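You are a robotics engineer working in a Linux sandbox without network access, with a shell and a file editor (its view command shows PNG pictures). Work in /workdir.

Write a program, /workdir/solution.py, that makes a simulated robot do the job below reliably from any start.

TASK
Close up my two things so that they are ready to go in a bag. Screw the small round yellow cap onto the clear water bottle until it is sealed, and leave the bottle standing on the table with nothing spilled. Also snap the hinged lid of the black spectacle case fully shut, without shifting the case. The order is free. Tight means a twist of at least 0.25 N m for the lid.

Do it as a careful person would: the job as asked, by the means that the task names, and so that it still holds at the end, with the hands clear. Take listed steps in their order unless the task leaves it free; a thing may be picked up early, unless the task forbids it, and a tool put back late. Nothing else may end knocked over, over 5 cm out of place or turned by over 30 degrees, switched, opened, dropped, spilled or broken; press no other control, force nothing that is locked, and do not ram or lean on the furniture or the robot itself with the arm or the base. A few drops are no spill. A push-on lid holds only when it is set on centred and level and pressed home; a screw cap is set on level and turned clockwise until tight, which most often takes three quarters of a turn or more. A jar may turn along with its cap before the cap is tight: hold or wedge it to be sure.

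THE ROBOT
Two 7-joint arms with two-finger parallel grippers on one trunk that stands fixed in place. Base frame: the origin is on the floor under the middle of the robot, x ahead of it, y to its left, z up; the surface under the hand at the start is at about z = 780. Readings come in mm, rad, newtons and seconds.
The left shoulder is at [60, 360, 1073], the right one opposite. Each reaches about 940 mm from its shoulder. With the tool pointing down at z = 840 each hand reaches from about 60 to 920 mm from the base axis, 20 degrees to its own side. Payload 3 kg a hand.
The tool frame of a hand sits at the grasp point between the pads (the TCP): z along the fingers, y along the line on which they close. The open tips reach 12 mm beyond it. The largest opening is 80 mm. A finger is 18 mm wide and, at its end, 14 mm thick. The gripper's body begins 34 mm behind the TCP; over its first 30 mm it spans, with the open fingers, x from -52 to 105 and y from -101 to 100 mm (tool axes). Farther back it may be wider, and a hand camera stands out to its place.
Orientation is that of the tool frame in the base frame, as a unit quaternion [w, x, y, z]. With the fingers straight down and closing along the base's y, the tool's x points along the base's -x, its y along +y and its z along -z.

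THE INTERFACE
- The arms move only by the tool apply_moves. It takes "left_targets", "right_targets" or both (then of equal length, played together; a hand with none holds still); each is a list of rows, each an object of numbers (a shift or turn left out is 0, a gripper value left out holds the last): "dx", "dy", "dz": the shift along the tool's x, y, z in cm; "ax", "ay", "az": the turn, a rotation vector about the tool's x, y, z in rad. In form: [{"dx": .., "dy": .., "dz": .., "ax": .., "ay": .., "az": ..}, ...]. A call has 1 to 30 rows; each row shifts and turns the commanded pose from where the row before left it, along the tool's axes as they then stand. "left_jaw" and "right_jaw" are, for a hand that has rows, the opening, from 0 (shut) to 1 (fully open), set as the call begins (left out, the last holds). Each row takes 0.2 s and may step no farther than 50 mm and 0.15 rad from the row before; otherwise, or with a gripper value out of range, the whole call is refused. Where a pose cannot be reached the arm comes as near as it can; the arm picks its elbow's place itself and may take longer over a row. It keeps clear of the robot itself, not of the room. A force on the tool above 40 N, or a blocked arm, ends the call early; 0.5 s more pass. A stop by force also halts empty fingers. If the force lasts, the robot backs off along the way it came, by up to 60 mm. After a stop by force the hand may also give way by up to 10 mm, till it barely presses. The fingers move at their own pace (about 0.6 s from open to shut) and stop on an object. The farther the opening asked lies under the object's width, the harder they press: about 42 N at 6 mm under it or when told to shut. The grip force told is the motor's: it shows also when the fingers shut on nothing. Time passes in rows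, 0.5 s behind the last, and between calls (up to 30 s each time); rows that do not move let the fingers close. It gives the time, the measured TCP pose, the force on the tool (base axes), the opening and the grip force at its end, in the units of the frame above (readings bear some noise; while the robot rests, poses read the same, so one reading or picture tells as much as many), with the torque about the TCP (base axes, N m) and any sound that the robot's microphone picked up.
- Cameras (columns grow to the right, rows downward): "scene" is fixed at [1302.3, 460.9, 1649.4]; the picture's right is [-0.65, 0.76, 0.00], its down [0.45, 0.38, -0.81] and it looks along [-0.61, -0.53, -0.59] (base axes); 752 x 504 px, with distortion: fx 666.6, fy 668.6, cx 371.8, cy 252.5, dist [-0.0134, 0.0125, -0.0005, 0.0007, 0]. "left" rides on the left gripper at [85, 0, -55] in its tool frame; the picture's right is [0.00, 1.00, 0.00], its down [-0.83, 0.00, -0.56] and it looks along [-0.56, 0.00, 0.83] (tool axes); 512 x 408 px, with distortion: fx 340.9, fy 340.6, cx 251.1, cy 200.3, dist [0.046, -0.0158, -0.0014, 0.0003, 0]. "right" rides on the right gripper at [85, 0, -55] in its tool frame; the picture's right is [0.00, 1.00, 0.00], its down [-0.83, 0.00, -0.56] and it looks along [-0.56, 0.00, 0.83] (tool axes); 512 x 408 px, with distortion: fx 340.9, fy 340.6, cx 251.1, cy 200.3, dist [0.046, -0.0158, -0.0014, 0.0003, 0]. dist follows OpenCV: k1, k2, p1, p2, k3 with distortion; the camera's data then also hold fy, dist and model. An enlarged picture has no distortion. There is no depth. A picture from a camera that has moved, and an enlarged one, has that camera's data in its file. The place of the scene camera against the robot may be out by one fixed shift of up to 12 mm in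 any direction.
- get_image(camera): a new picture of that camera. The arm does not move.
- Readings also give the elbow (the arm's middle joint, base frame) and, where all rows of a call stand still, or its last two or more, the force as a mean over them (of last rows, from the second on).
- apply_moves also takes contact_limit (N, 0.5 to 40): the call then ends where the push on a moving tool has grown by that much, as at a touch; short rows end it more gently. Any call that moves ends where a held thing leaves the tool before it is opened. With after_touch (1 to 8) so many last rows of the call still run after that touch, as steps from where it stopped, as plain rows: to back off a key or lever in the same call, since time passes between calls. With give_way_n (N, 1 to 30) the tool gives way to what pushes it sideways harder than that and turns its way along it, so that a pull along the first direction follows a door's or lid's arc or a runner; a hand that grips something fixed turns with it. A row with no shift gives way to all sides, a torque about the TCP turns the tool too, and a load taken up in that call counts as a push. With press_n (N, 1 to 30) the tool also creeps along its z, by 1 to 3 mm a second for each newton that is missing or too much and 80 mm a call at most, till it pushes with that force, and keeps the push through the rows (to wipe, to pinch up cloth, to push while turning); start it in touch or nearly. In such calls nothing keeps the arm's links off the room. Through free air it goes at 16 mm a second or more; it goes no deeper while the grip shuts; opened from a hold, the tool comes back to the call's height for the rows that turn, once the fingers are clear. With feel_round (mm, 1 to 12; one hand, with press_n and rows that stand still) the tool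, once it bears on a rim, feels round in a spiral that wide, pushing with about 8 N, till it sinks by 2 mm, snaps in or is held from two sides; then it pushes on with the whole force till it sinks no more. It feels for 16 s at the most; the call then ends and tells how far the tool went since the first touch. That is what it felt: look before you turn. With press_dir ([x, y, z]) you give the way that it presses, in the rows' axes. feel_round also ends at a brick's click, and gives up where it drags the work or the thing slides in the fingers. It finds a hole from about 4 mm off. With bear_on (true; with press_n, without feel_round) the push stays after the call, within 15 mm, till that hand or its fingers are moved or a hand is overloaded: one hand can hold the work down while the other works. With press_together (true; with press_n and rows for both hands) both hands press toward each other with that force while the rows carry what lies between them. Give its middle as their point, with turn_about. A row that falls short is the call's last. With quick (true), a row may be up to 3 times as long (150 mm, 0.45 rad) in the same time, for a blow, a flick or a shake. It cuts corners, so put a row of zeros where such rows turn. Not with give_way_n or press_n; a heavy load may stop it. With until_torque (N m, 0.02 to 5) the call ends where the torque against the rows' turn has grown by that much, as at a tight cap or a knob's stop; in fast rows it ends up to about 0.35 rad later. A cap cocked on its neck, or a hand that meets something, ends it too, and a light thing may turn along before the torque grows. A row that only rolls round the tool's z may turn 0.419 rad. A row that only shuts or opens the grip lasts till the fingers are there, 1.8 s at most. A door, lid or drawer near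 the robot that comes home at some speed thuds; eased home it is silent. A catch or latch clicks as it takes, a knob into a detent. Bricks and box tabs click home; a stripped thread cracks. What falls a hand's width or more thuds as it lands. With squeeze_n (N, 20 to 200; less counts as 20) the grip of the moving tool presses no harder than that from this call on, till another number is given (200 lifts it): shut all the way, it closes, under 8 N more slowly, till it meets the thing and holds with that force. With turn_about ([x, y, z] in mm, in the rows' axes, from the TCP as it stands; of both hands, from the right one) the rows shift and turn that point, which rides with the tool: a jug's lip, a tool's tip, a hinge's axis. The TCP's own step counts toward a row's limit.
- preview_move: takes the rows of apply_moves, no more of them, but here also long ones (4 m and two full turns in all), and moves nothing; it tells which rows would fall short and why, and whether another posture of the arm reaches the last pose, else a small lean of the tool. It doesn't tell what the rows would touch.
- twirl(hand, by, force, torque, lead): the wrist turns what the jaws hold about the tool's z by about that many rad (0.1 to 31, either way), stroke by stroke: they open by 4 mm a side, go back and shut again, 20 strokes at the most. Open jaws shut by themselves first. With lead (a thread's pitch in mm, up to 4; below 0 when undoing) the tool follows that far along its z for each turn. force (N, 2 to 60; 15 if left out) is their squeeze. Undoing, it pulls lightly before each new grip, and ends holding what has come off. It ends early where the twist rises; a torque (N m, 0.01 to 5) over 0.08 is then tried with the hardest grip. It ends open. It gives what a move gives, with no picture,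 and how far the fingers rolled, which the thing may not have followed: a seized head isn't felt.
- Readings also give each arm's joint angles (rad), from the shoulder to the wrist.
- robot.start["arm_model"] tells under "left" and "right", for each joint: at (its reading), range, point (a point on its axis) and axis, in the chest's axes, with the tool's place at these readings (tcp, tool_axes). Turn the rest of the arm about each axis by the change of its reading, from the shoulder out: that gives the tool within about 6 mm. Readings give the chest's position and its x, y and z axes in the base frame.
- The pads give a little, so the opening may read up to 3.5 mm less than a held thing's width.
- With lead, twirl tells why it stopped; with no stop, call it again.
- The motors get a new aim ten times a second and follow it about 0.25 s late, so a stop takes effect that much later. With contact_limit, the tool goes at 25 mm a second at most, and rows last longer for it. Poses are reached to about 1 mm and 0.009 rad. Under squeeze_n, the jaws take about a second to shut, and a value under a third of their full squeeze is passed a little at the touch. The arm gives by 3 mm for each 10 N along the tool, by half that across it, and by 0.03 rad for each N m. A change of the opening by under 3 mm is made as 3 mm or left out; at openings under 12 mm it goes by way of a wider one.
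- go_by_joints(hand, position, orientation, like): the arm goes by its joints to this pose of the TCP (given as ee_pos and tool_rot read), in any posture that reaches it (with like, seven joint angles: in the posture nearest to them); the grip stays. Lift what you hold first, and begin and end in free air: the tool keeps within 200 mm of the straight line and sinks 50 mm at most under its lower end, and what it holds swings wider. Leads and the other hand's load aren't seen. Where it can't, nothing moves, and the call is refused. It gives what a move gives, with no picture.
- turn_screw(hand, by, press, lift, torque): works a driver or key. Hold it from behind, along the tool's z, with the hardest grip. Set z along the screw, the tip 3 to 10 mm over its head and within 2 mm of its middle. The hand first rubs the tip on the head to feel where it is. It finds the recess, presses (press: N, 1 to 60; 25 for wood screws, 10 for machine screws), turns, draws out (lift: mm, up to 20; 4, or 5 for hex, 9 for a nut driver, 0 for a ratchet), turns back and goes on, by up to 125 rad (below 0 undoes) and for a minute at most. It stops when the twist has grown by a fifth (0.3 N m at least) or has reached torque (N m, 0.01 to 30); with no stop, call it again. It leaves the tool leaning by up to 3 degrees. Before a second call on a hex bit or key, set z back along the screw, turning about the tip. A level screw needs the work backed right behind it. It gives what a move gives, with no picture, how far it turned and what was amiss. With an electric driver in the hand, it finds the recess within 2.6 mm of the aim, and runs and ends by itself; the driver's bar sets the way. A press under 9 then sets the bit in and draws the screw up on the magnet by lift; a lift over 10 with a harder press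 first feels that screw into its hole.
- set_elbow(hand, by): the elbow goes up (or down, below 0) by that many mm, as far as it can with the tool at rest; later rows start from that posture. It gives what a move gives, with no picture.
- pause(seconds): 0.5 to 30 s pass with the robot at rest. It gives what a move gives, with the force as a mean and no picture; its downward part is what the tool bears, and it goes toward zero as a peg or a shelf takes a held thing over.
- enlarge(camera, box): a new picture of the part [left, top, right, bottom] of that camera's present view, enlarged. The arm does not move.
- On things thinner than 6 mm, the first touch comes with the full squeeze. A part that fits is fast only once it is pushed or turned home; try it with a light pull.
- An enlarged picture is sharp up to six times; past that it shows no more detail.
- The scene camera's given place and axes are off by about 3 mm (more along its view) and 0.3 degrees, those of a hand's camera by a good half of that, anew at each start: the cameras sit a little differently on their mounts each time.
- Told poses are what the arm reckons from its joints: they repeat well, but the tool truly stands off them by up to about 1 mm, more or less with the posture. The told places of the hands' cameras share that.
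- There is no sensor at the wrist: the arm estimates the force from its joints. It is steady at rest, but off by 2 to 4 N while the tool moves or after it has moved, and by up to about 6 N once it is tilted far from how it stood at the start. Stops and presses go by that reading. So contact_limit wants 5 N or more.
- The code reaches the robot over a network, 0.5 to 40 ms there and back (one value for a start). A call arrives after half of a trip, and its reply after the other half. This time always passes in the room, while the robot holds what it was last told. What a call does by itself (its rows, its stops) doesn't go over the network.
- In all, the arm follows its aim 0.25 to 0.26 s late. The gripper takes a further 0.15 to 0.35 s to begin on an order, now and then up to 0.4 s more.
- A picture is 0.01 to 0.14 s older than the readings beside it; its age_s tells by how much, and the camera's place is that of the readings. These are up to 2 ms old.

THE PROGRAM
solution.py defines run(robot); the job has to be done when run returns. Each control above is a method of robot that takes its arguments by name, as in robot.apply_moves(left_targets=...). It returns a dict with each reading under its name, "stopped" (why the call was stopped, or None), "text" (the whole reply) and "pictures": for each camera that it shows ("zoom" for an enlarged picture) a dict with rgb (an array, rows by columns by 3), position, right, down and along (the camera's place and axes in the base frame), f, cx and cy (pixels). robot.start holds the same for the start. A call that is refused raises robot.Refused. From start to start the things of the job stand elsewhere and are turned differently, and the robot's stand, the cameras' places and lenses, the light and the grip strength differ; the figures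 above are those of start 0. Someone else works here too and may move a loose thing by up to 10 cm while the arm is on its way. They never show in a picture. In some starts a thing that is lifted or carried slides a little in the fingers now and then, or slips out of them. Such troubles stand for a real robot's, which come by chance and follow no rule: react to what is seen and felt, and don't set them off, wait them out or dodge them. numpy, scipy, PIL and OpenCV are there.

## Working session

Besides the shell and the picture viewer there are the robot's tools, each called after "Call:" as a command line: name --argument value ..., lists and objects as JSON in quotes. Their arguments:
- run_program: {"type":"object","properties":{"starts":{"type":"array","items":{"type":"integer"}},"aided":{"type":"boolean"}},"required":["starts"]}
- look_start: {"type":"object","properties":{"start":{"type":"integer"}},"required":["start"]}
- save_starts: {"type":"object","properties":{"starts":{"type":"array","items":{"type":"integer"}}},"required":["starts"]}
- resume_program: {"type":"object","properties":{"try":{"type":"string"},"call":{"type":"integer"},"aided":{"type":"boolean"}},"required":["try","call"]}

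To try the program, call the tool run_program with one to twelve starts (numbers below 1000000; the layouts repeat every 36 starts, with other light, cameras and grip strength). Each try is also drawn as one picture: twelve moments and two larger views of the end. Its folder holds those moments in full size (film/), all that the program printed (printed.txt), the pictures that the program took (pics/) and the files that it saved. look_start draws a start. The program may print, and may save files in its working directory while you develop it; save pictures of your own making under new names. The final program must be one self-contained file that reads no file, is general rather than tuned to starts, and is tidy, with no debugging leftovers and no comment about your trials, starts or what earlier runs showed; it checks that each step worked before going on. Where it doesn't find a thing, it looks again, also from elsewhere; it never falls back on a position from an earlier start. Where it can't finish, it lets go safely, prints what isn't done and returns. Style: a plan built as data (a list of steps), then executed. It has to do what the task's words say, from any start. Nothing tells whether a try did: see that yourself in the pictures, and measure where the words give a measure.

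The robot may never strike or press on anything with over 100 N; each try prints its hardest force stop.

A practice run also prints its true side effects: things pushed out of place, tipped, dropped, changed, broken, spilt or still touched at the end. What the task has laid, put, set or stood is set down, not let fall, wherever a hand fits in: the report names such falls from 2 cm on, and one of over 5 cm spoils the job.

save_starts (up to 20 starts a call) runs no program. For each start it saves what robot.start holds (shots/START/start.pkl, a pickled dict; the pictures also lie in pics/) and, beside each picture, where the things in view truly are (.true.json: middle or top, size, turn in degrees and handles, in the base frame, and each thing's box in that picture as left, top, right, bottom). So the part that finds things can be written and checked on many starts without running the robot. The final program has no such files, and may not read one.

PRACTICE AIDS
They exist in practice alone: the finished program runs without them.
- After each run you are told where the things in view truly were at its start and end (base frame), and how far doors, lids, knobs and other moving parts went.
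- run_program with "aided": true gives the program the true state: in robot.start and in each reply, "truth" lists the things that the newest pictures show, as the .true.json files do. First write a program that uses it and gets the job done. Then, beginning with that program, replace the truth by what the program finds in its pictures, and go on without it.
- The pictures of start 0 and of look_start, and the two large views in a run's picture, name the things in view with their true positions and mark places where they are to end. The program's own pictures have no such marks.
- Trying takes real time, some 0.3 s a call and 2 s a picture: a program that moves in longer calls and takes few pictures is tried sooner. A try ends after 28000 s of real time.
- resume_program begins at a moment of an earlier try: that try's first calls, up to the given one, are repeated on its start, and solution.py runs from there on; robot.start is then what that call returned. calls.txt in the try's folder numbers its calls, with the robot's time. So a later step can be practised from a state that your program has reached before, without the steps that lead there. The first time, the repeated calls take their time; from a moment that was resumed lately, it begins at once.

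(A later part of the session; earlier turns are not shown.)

View /workdir/m0.png

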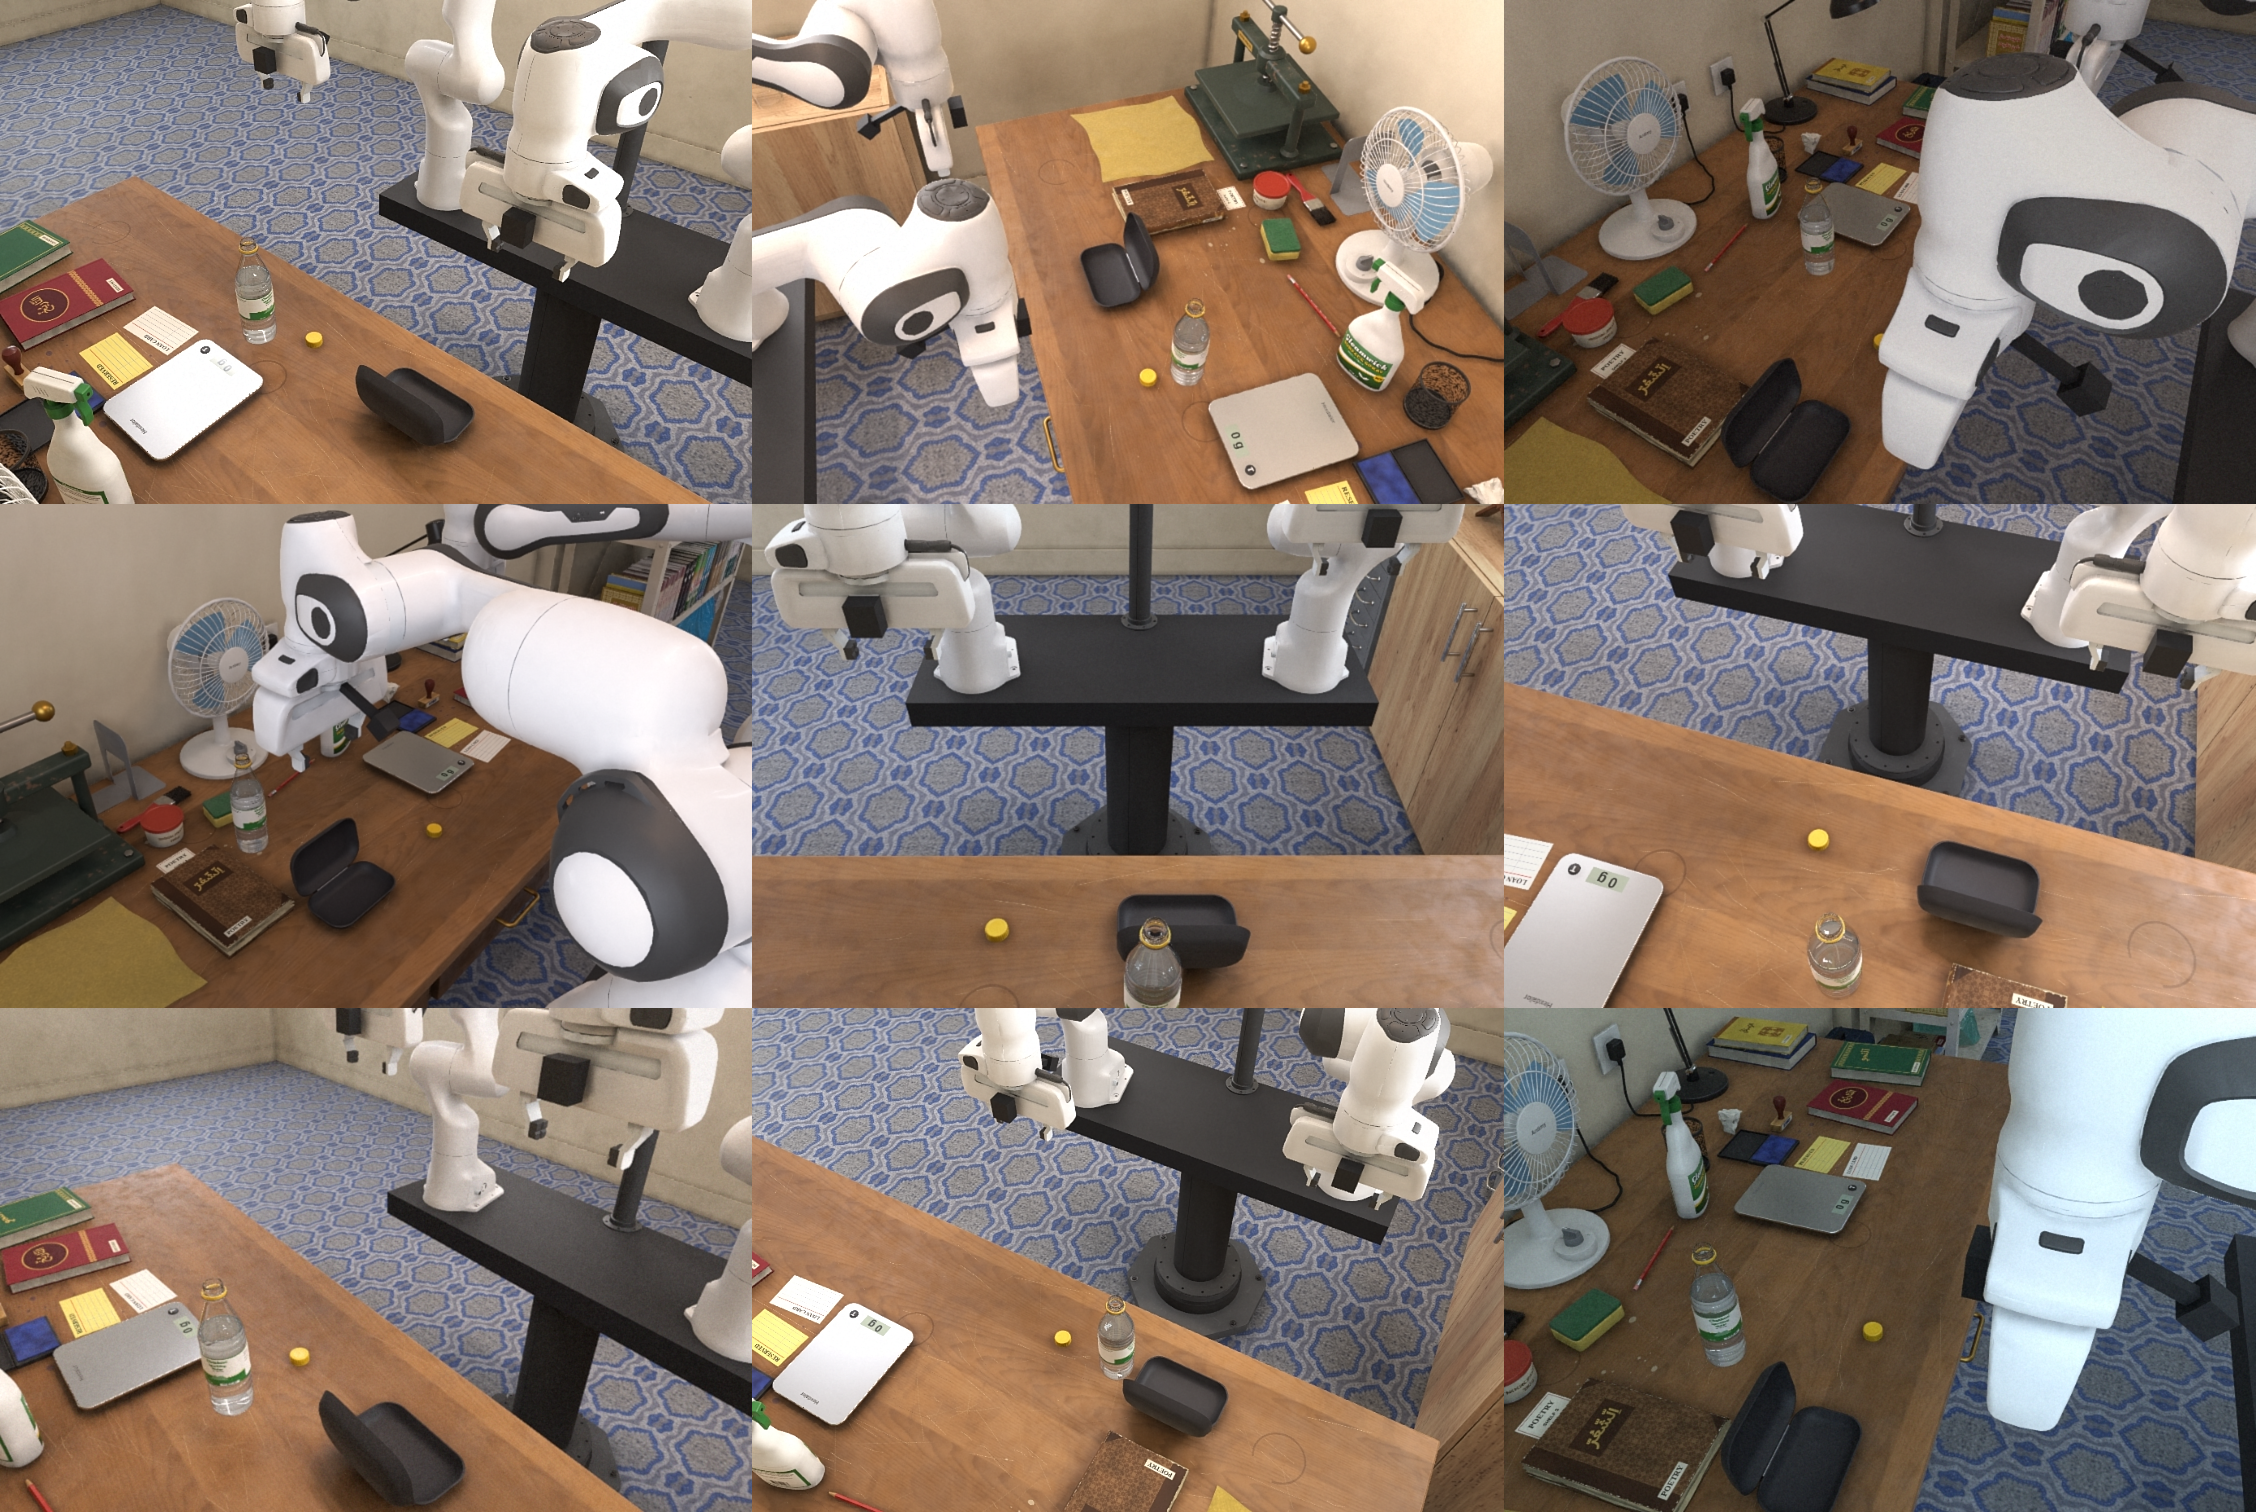

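View /workdir/m1.png

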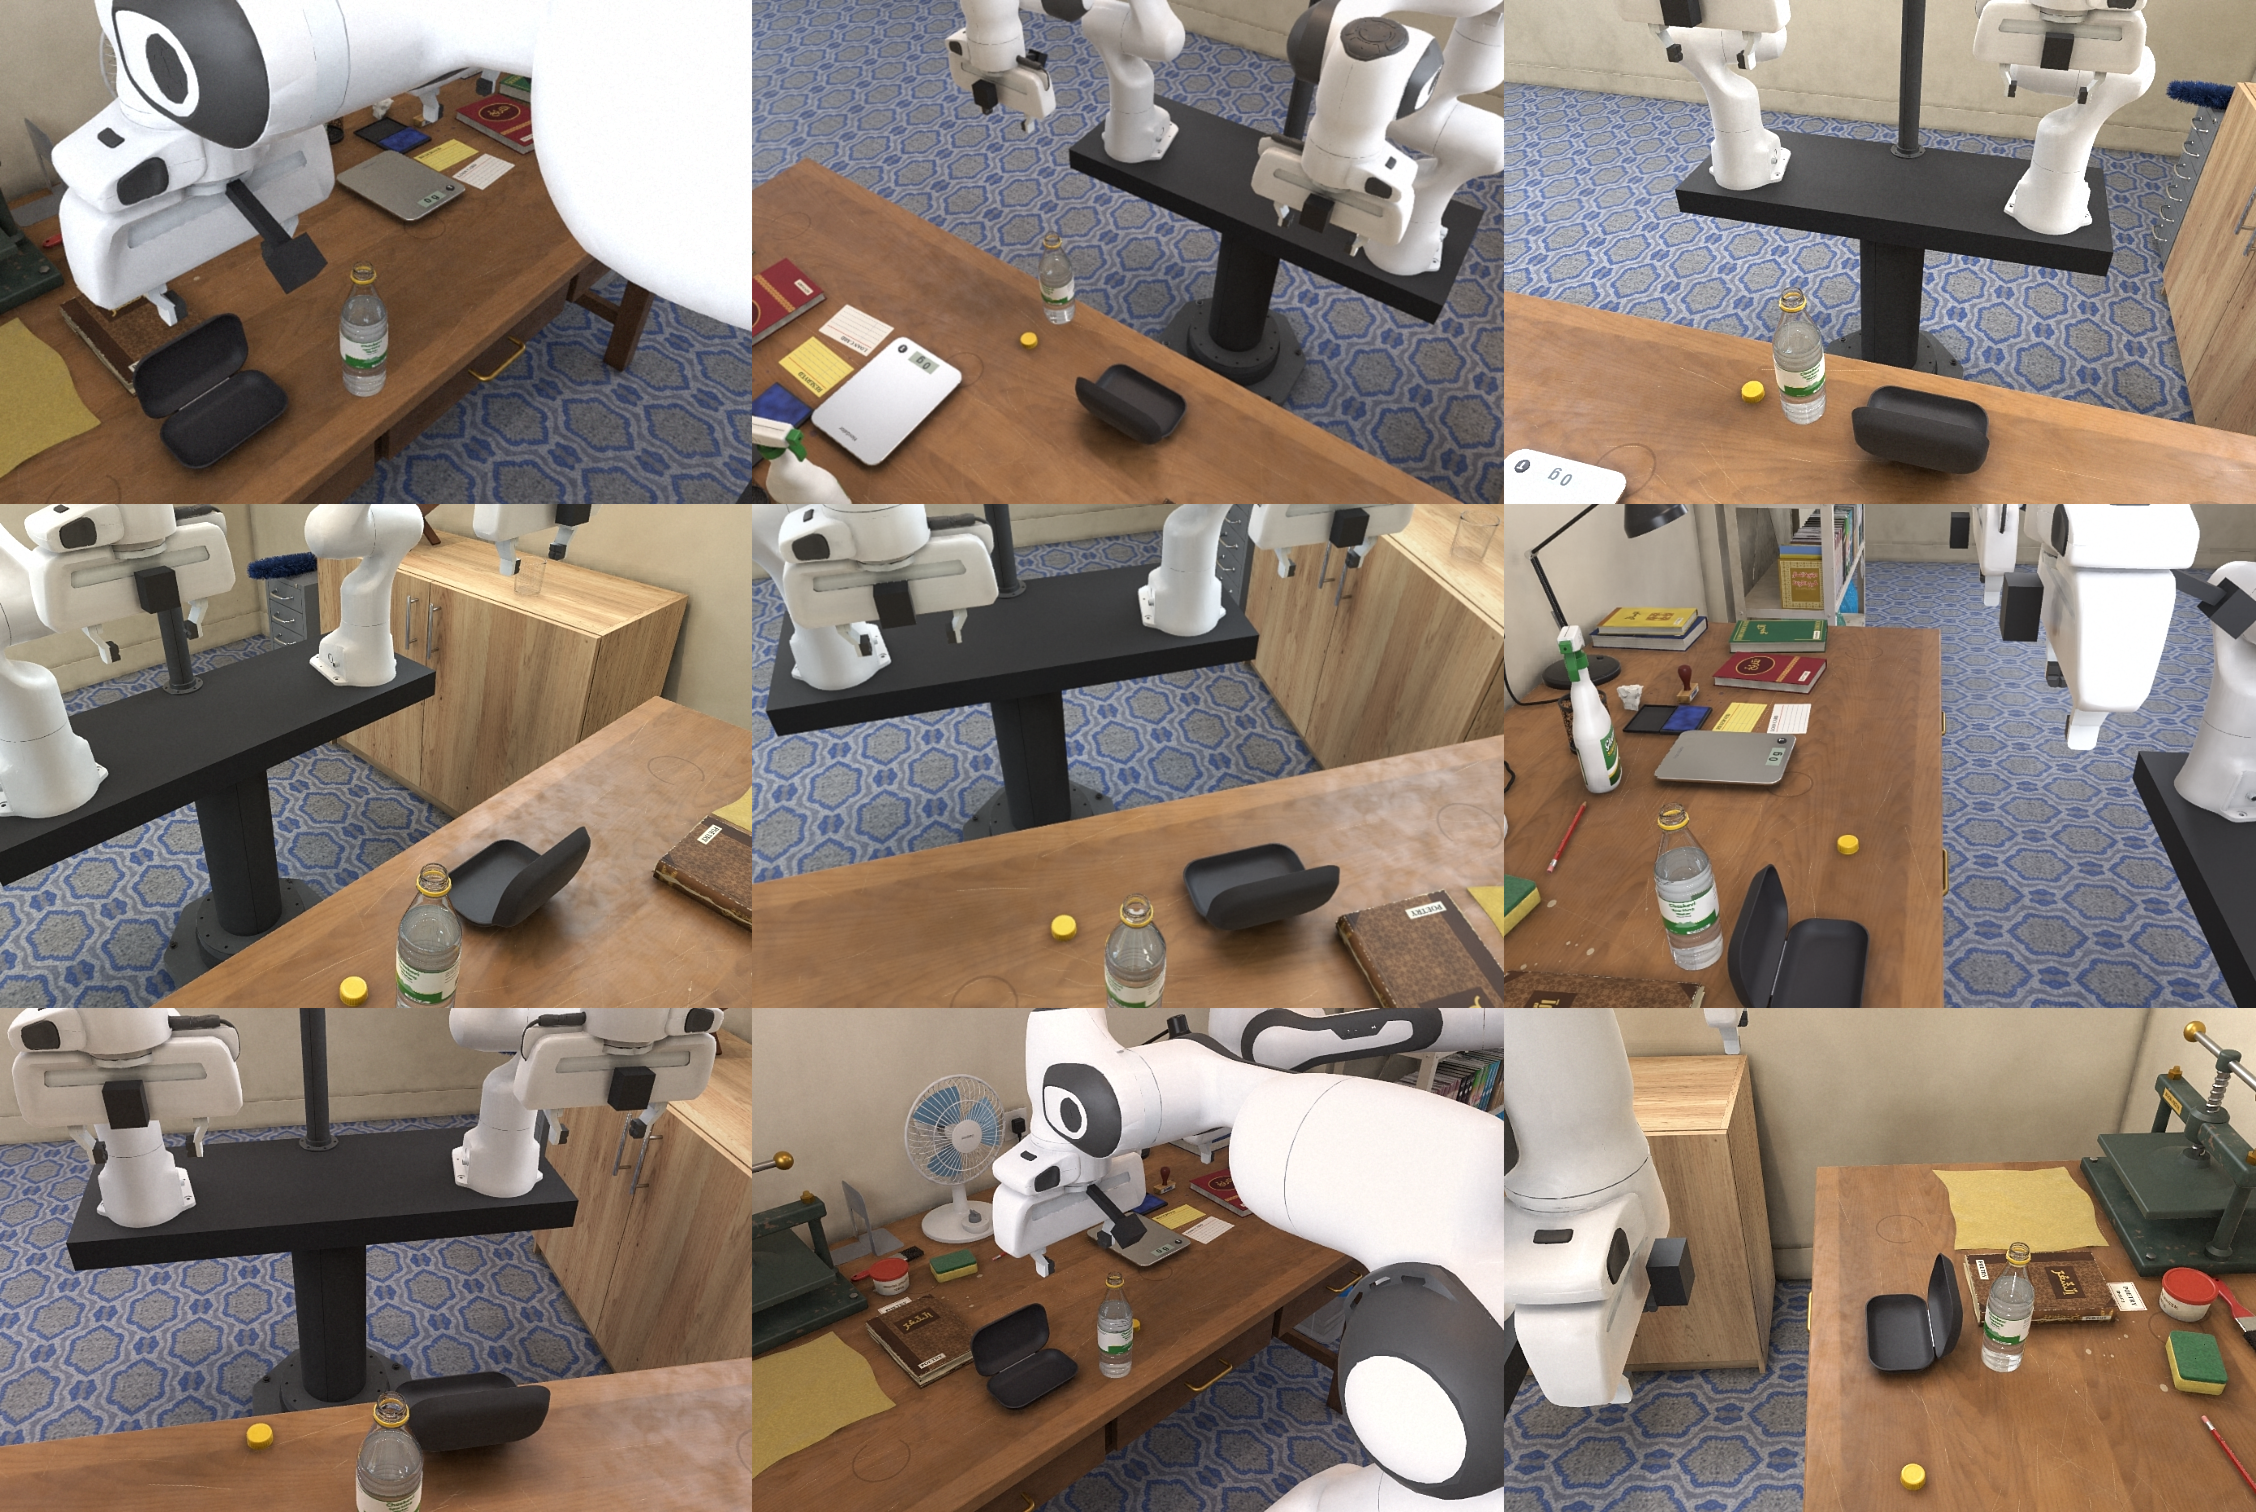

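View /workdir/m2.png

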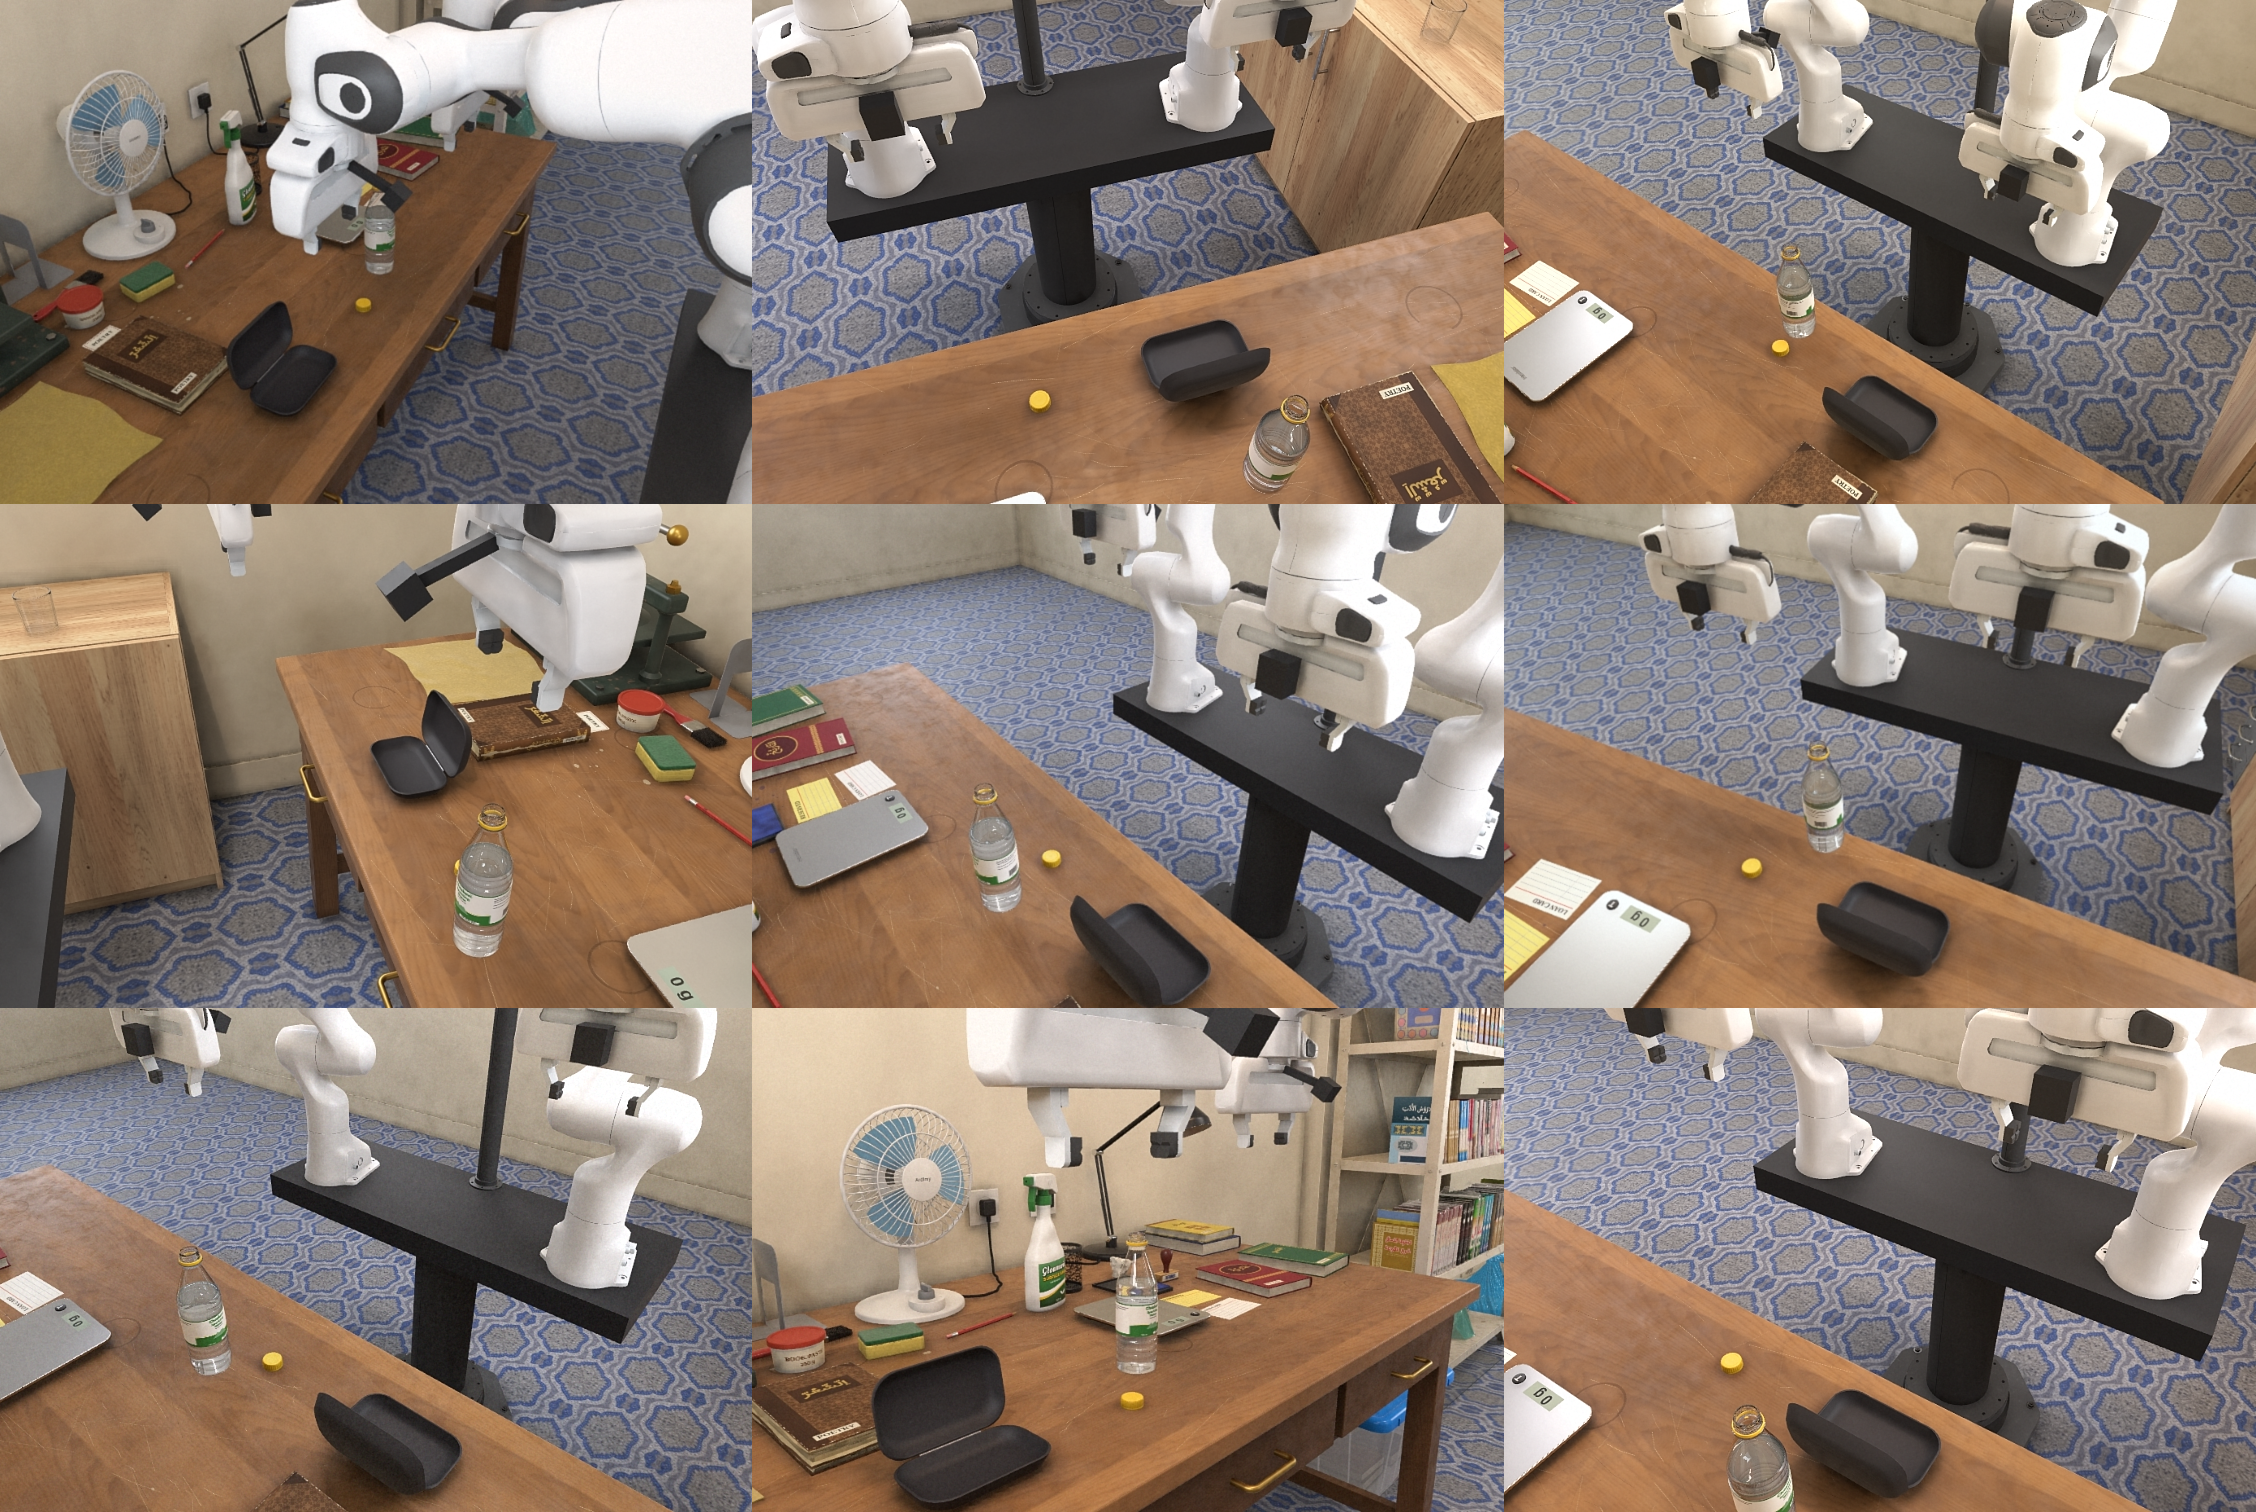

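View /workdir/m3.png

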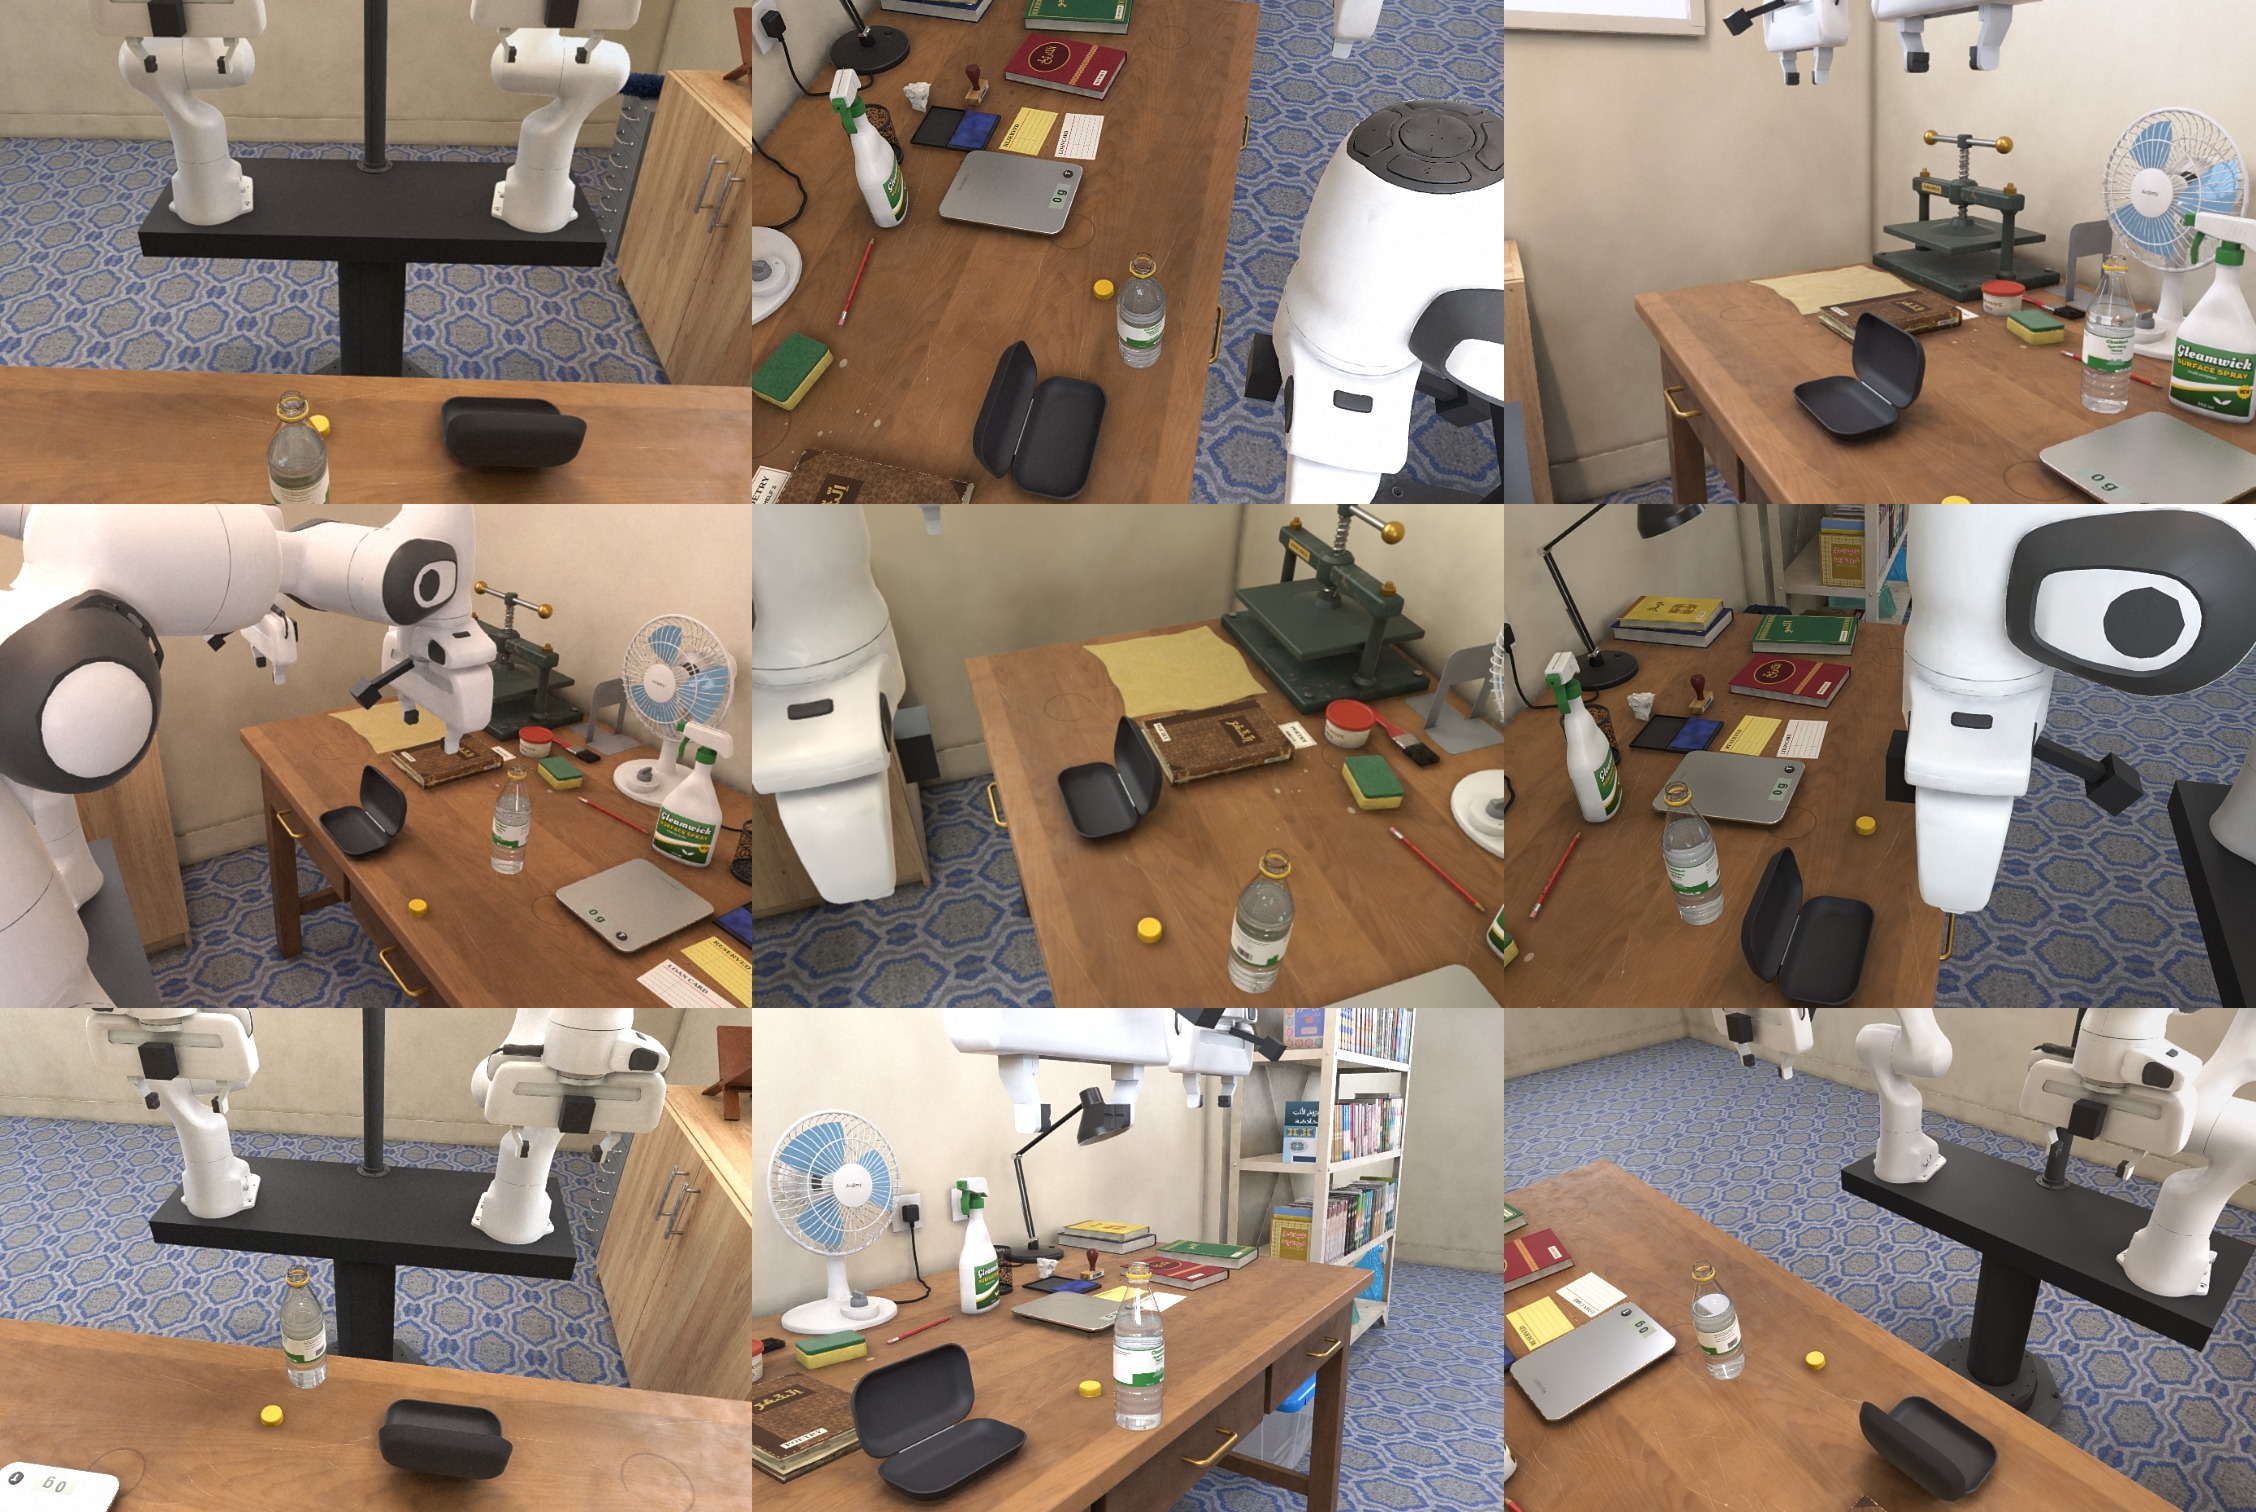

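```bash
cd /workdir; cat > m2.py <<'E'
import pickle,json,numpy as np
from PIL import Image
im=Image.new('RGB',(512*4,408*3))
for j,i in enumerate([4,7,17,29,33,8]):
    s=pickle.load(open(f'shots/{i}/start.pkl','rb'))
    im.paste(Image.fromarray(s['pictures']['right']['rgb']),(1024*(j%2),408*(j//2)))
    im.paste(Image.fromarray(s['pictures']['left']['rgb']),(1024*(j%2)+512,408*(j//2)))
im.save('m4.png')
E
python3 m2.py
cat > kin0.py <<'E'
import pickle,numpy as np
from scipy.spatial.transform import Rotation as Ro
np.set_printoptions(precision=2,suppress=True,linewidth=150)
for i in [0,5]:
  s=pickle.load(open(f'shots/{i}/start.pkl','rb'))
  for h in ['left','right']:
    m=s['arm_model'][h]
    P=np.array(m['point']);A=np.array(m['axis']);A/=np.linalg.norm(A,axis=1)[:,None]
    tcp=np.array(m['tcp']);Rt=np.array(m['tool_axes']).T
    P=P.copy()
    for j in range(7):
        R=Ro.from_rotvec(-A[j]*m['at'][j]).as_matrix()
        o=P[j].copy()
        P[j+1:]=(P[j+1:]-o)@R.T+o; A[j+1:]=A[j+1:]@R.T; tcp=R@(tcp-o)+o; Rt=R@Rt
    print(i,h);print(np.c_[P,A]);print(tcp,Rt.ravel())
E
python3 kin0.py
```

```text
0 left
[[ 60.   360.     0.     0.     0.    -1.  ]
 [ 60.   360.     0.    -0.     1.     0.  ]
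 [ 60.02 360.   315.99   0.    -0.    -1.  ]
 [142.5  360.01 316.02   0.     1.    -0.  ]
 [ 59.93 360.05 699.96   0.    -0.    -1.  ]
 [ 59.93 360.05 699.96   0.     1.    -0.  ]
 [-28.06 360.04 806.95   0.    -0.    -1.  ]]
[-28.07 360.05 906.95] [ 1. -0. -0.  0.  1.  0.  0. -0.  1.]
0 right
[[  60.   -360.      0.      0.      0.      1.  ]
 [  60.   -360.      0.      0.      1.      0.  ]
 [  59.93 -359.96  315.98   -0.      0.      1.  ]
 [ 142.53 -359.97  316.01    0.      1.      0.  ]
 [  59.98 -359.99  699.99   -0.      0.      1.  ]
 [  59.98 -359.99  699.99    0.      1.      0.  ]
 [ -27.98 -359.98  807.06   -0.     -0.      1.  ]]
[ -28.01 -360.02  907.06] [ 1. -0. -0.  0.  1. -0.  0.  0.  1.]
5 left
[[ 60.   360.     0.     0.     0.    -1.  ]
 [ 60.   360.     0.    -0.     1.     0.  ]
 [ 60.02 359.97 316.01  -0.    -0.    -1.  ]
 [142.51 360.   316.03  -0.     1.    -0.  ]
 [ 60.07 359.99 700.05  -0.    -0.    -1.  ]
 [ 60.07 359.99 700.05  -0.     1.    -0.  ]
 [-27.88 360.06 807.06  -0.    -0.    -1.  ]]
[-27.87 360.06 907.06] [ 1. -0.  0.  0.  1.  0. -0. -0.  1.]
5 right
[[  60.   -360.      0.      0.      0.      1.  ]
 [  60.   -360.      0.     -0.      1.      0.  ]
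 [  59.99 -360.04  316.     -0.      0.      1.  ]
 [ 142.52 -359.98  315.97   -0.      1.      0.  ]
 [  60.   -360.05  699.98   -0.     -0.      1.  ]
 [  60.   -360.05  699.98   -0.      1.      0.  ]
 [ -27.95 -360.03  806.94   -0.      0.      1.  ]]
[ -28.   -360.05  906.94] [ 1. -0. -0.  0.  1.  0.  0. -0.  1.]
```

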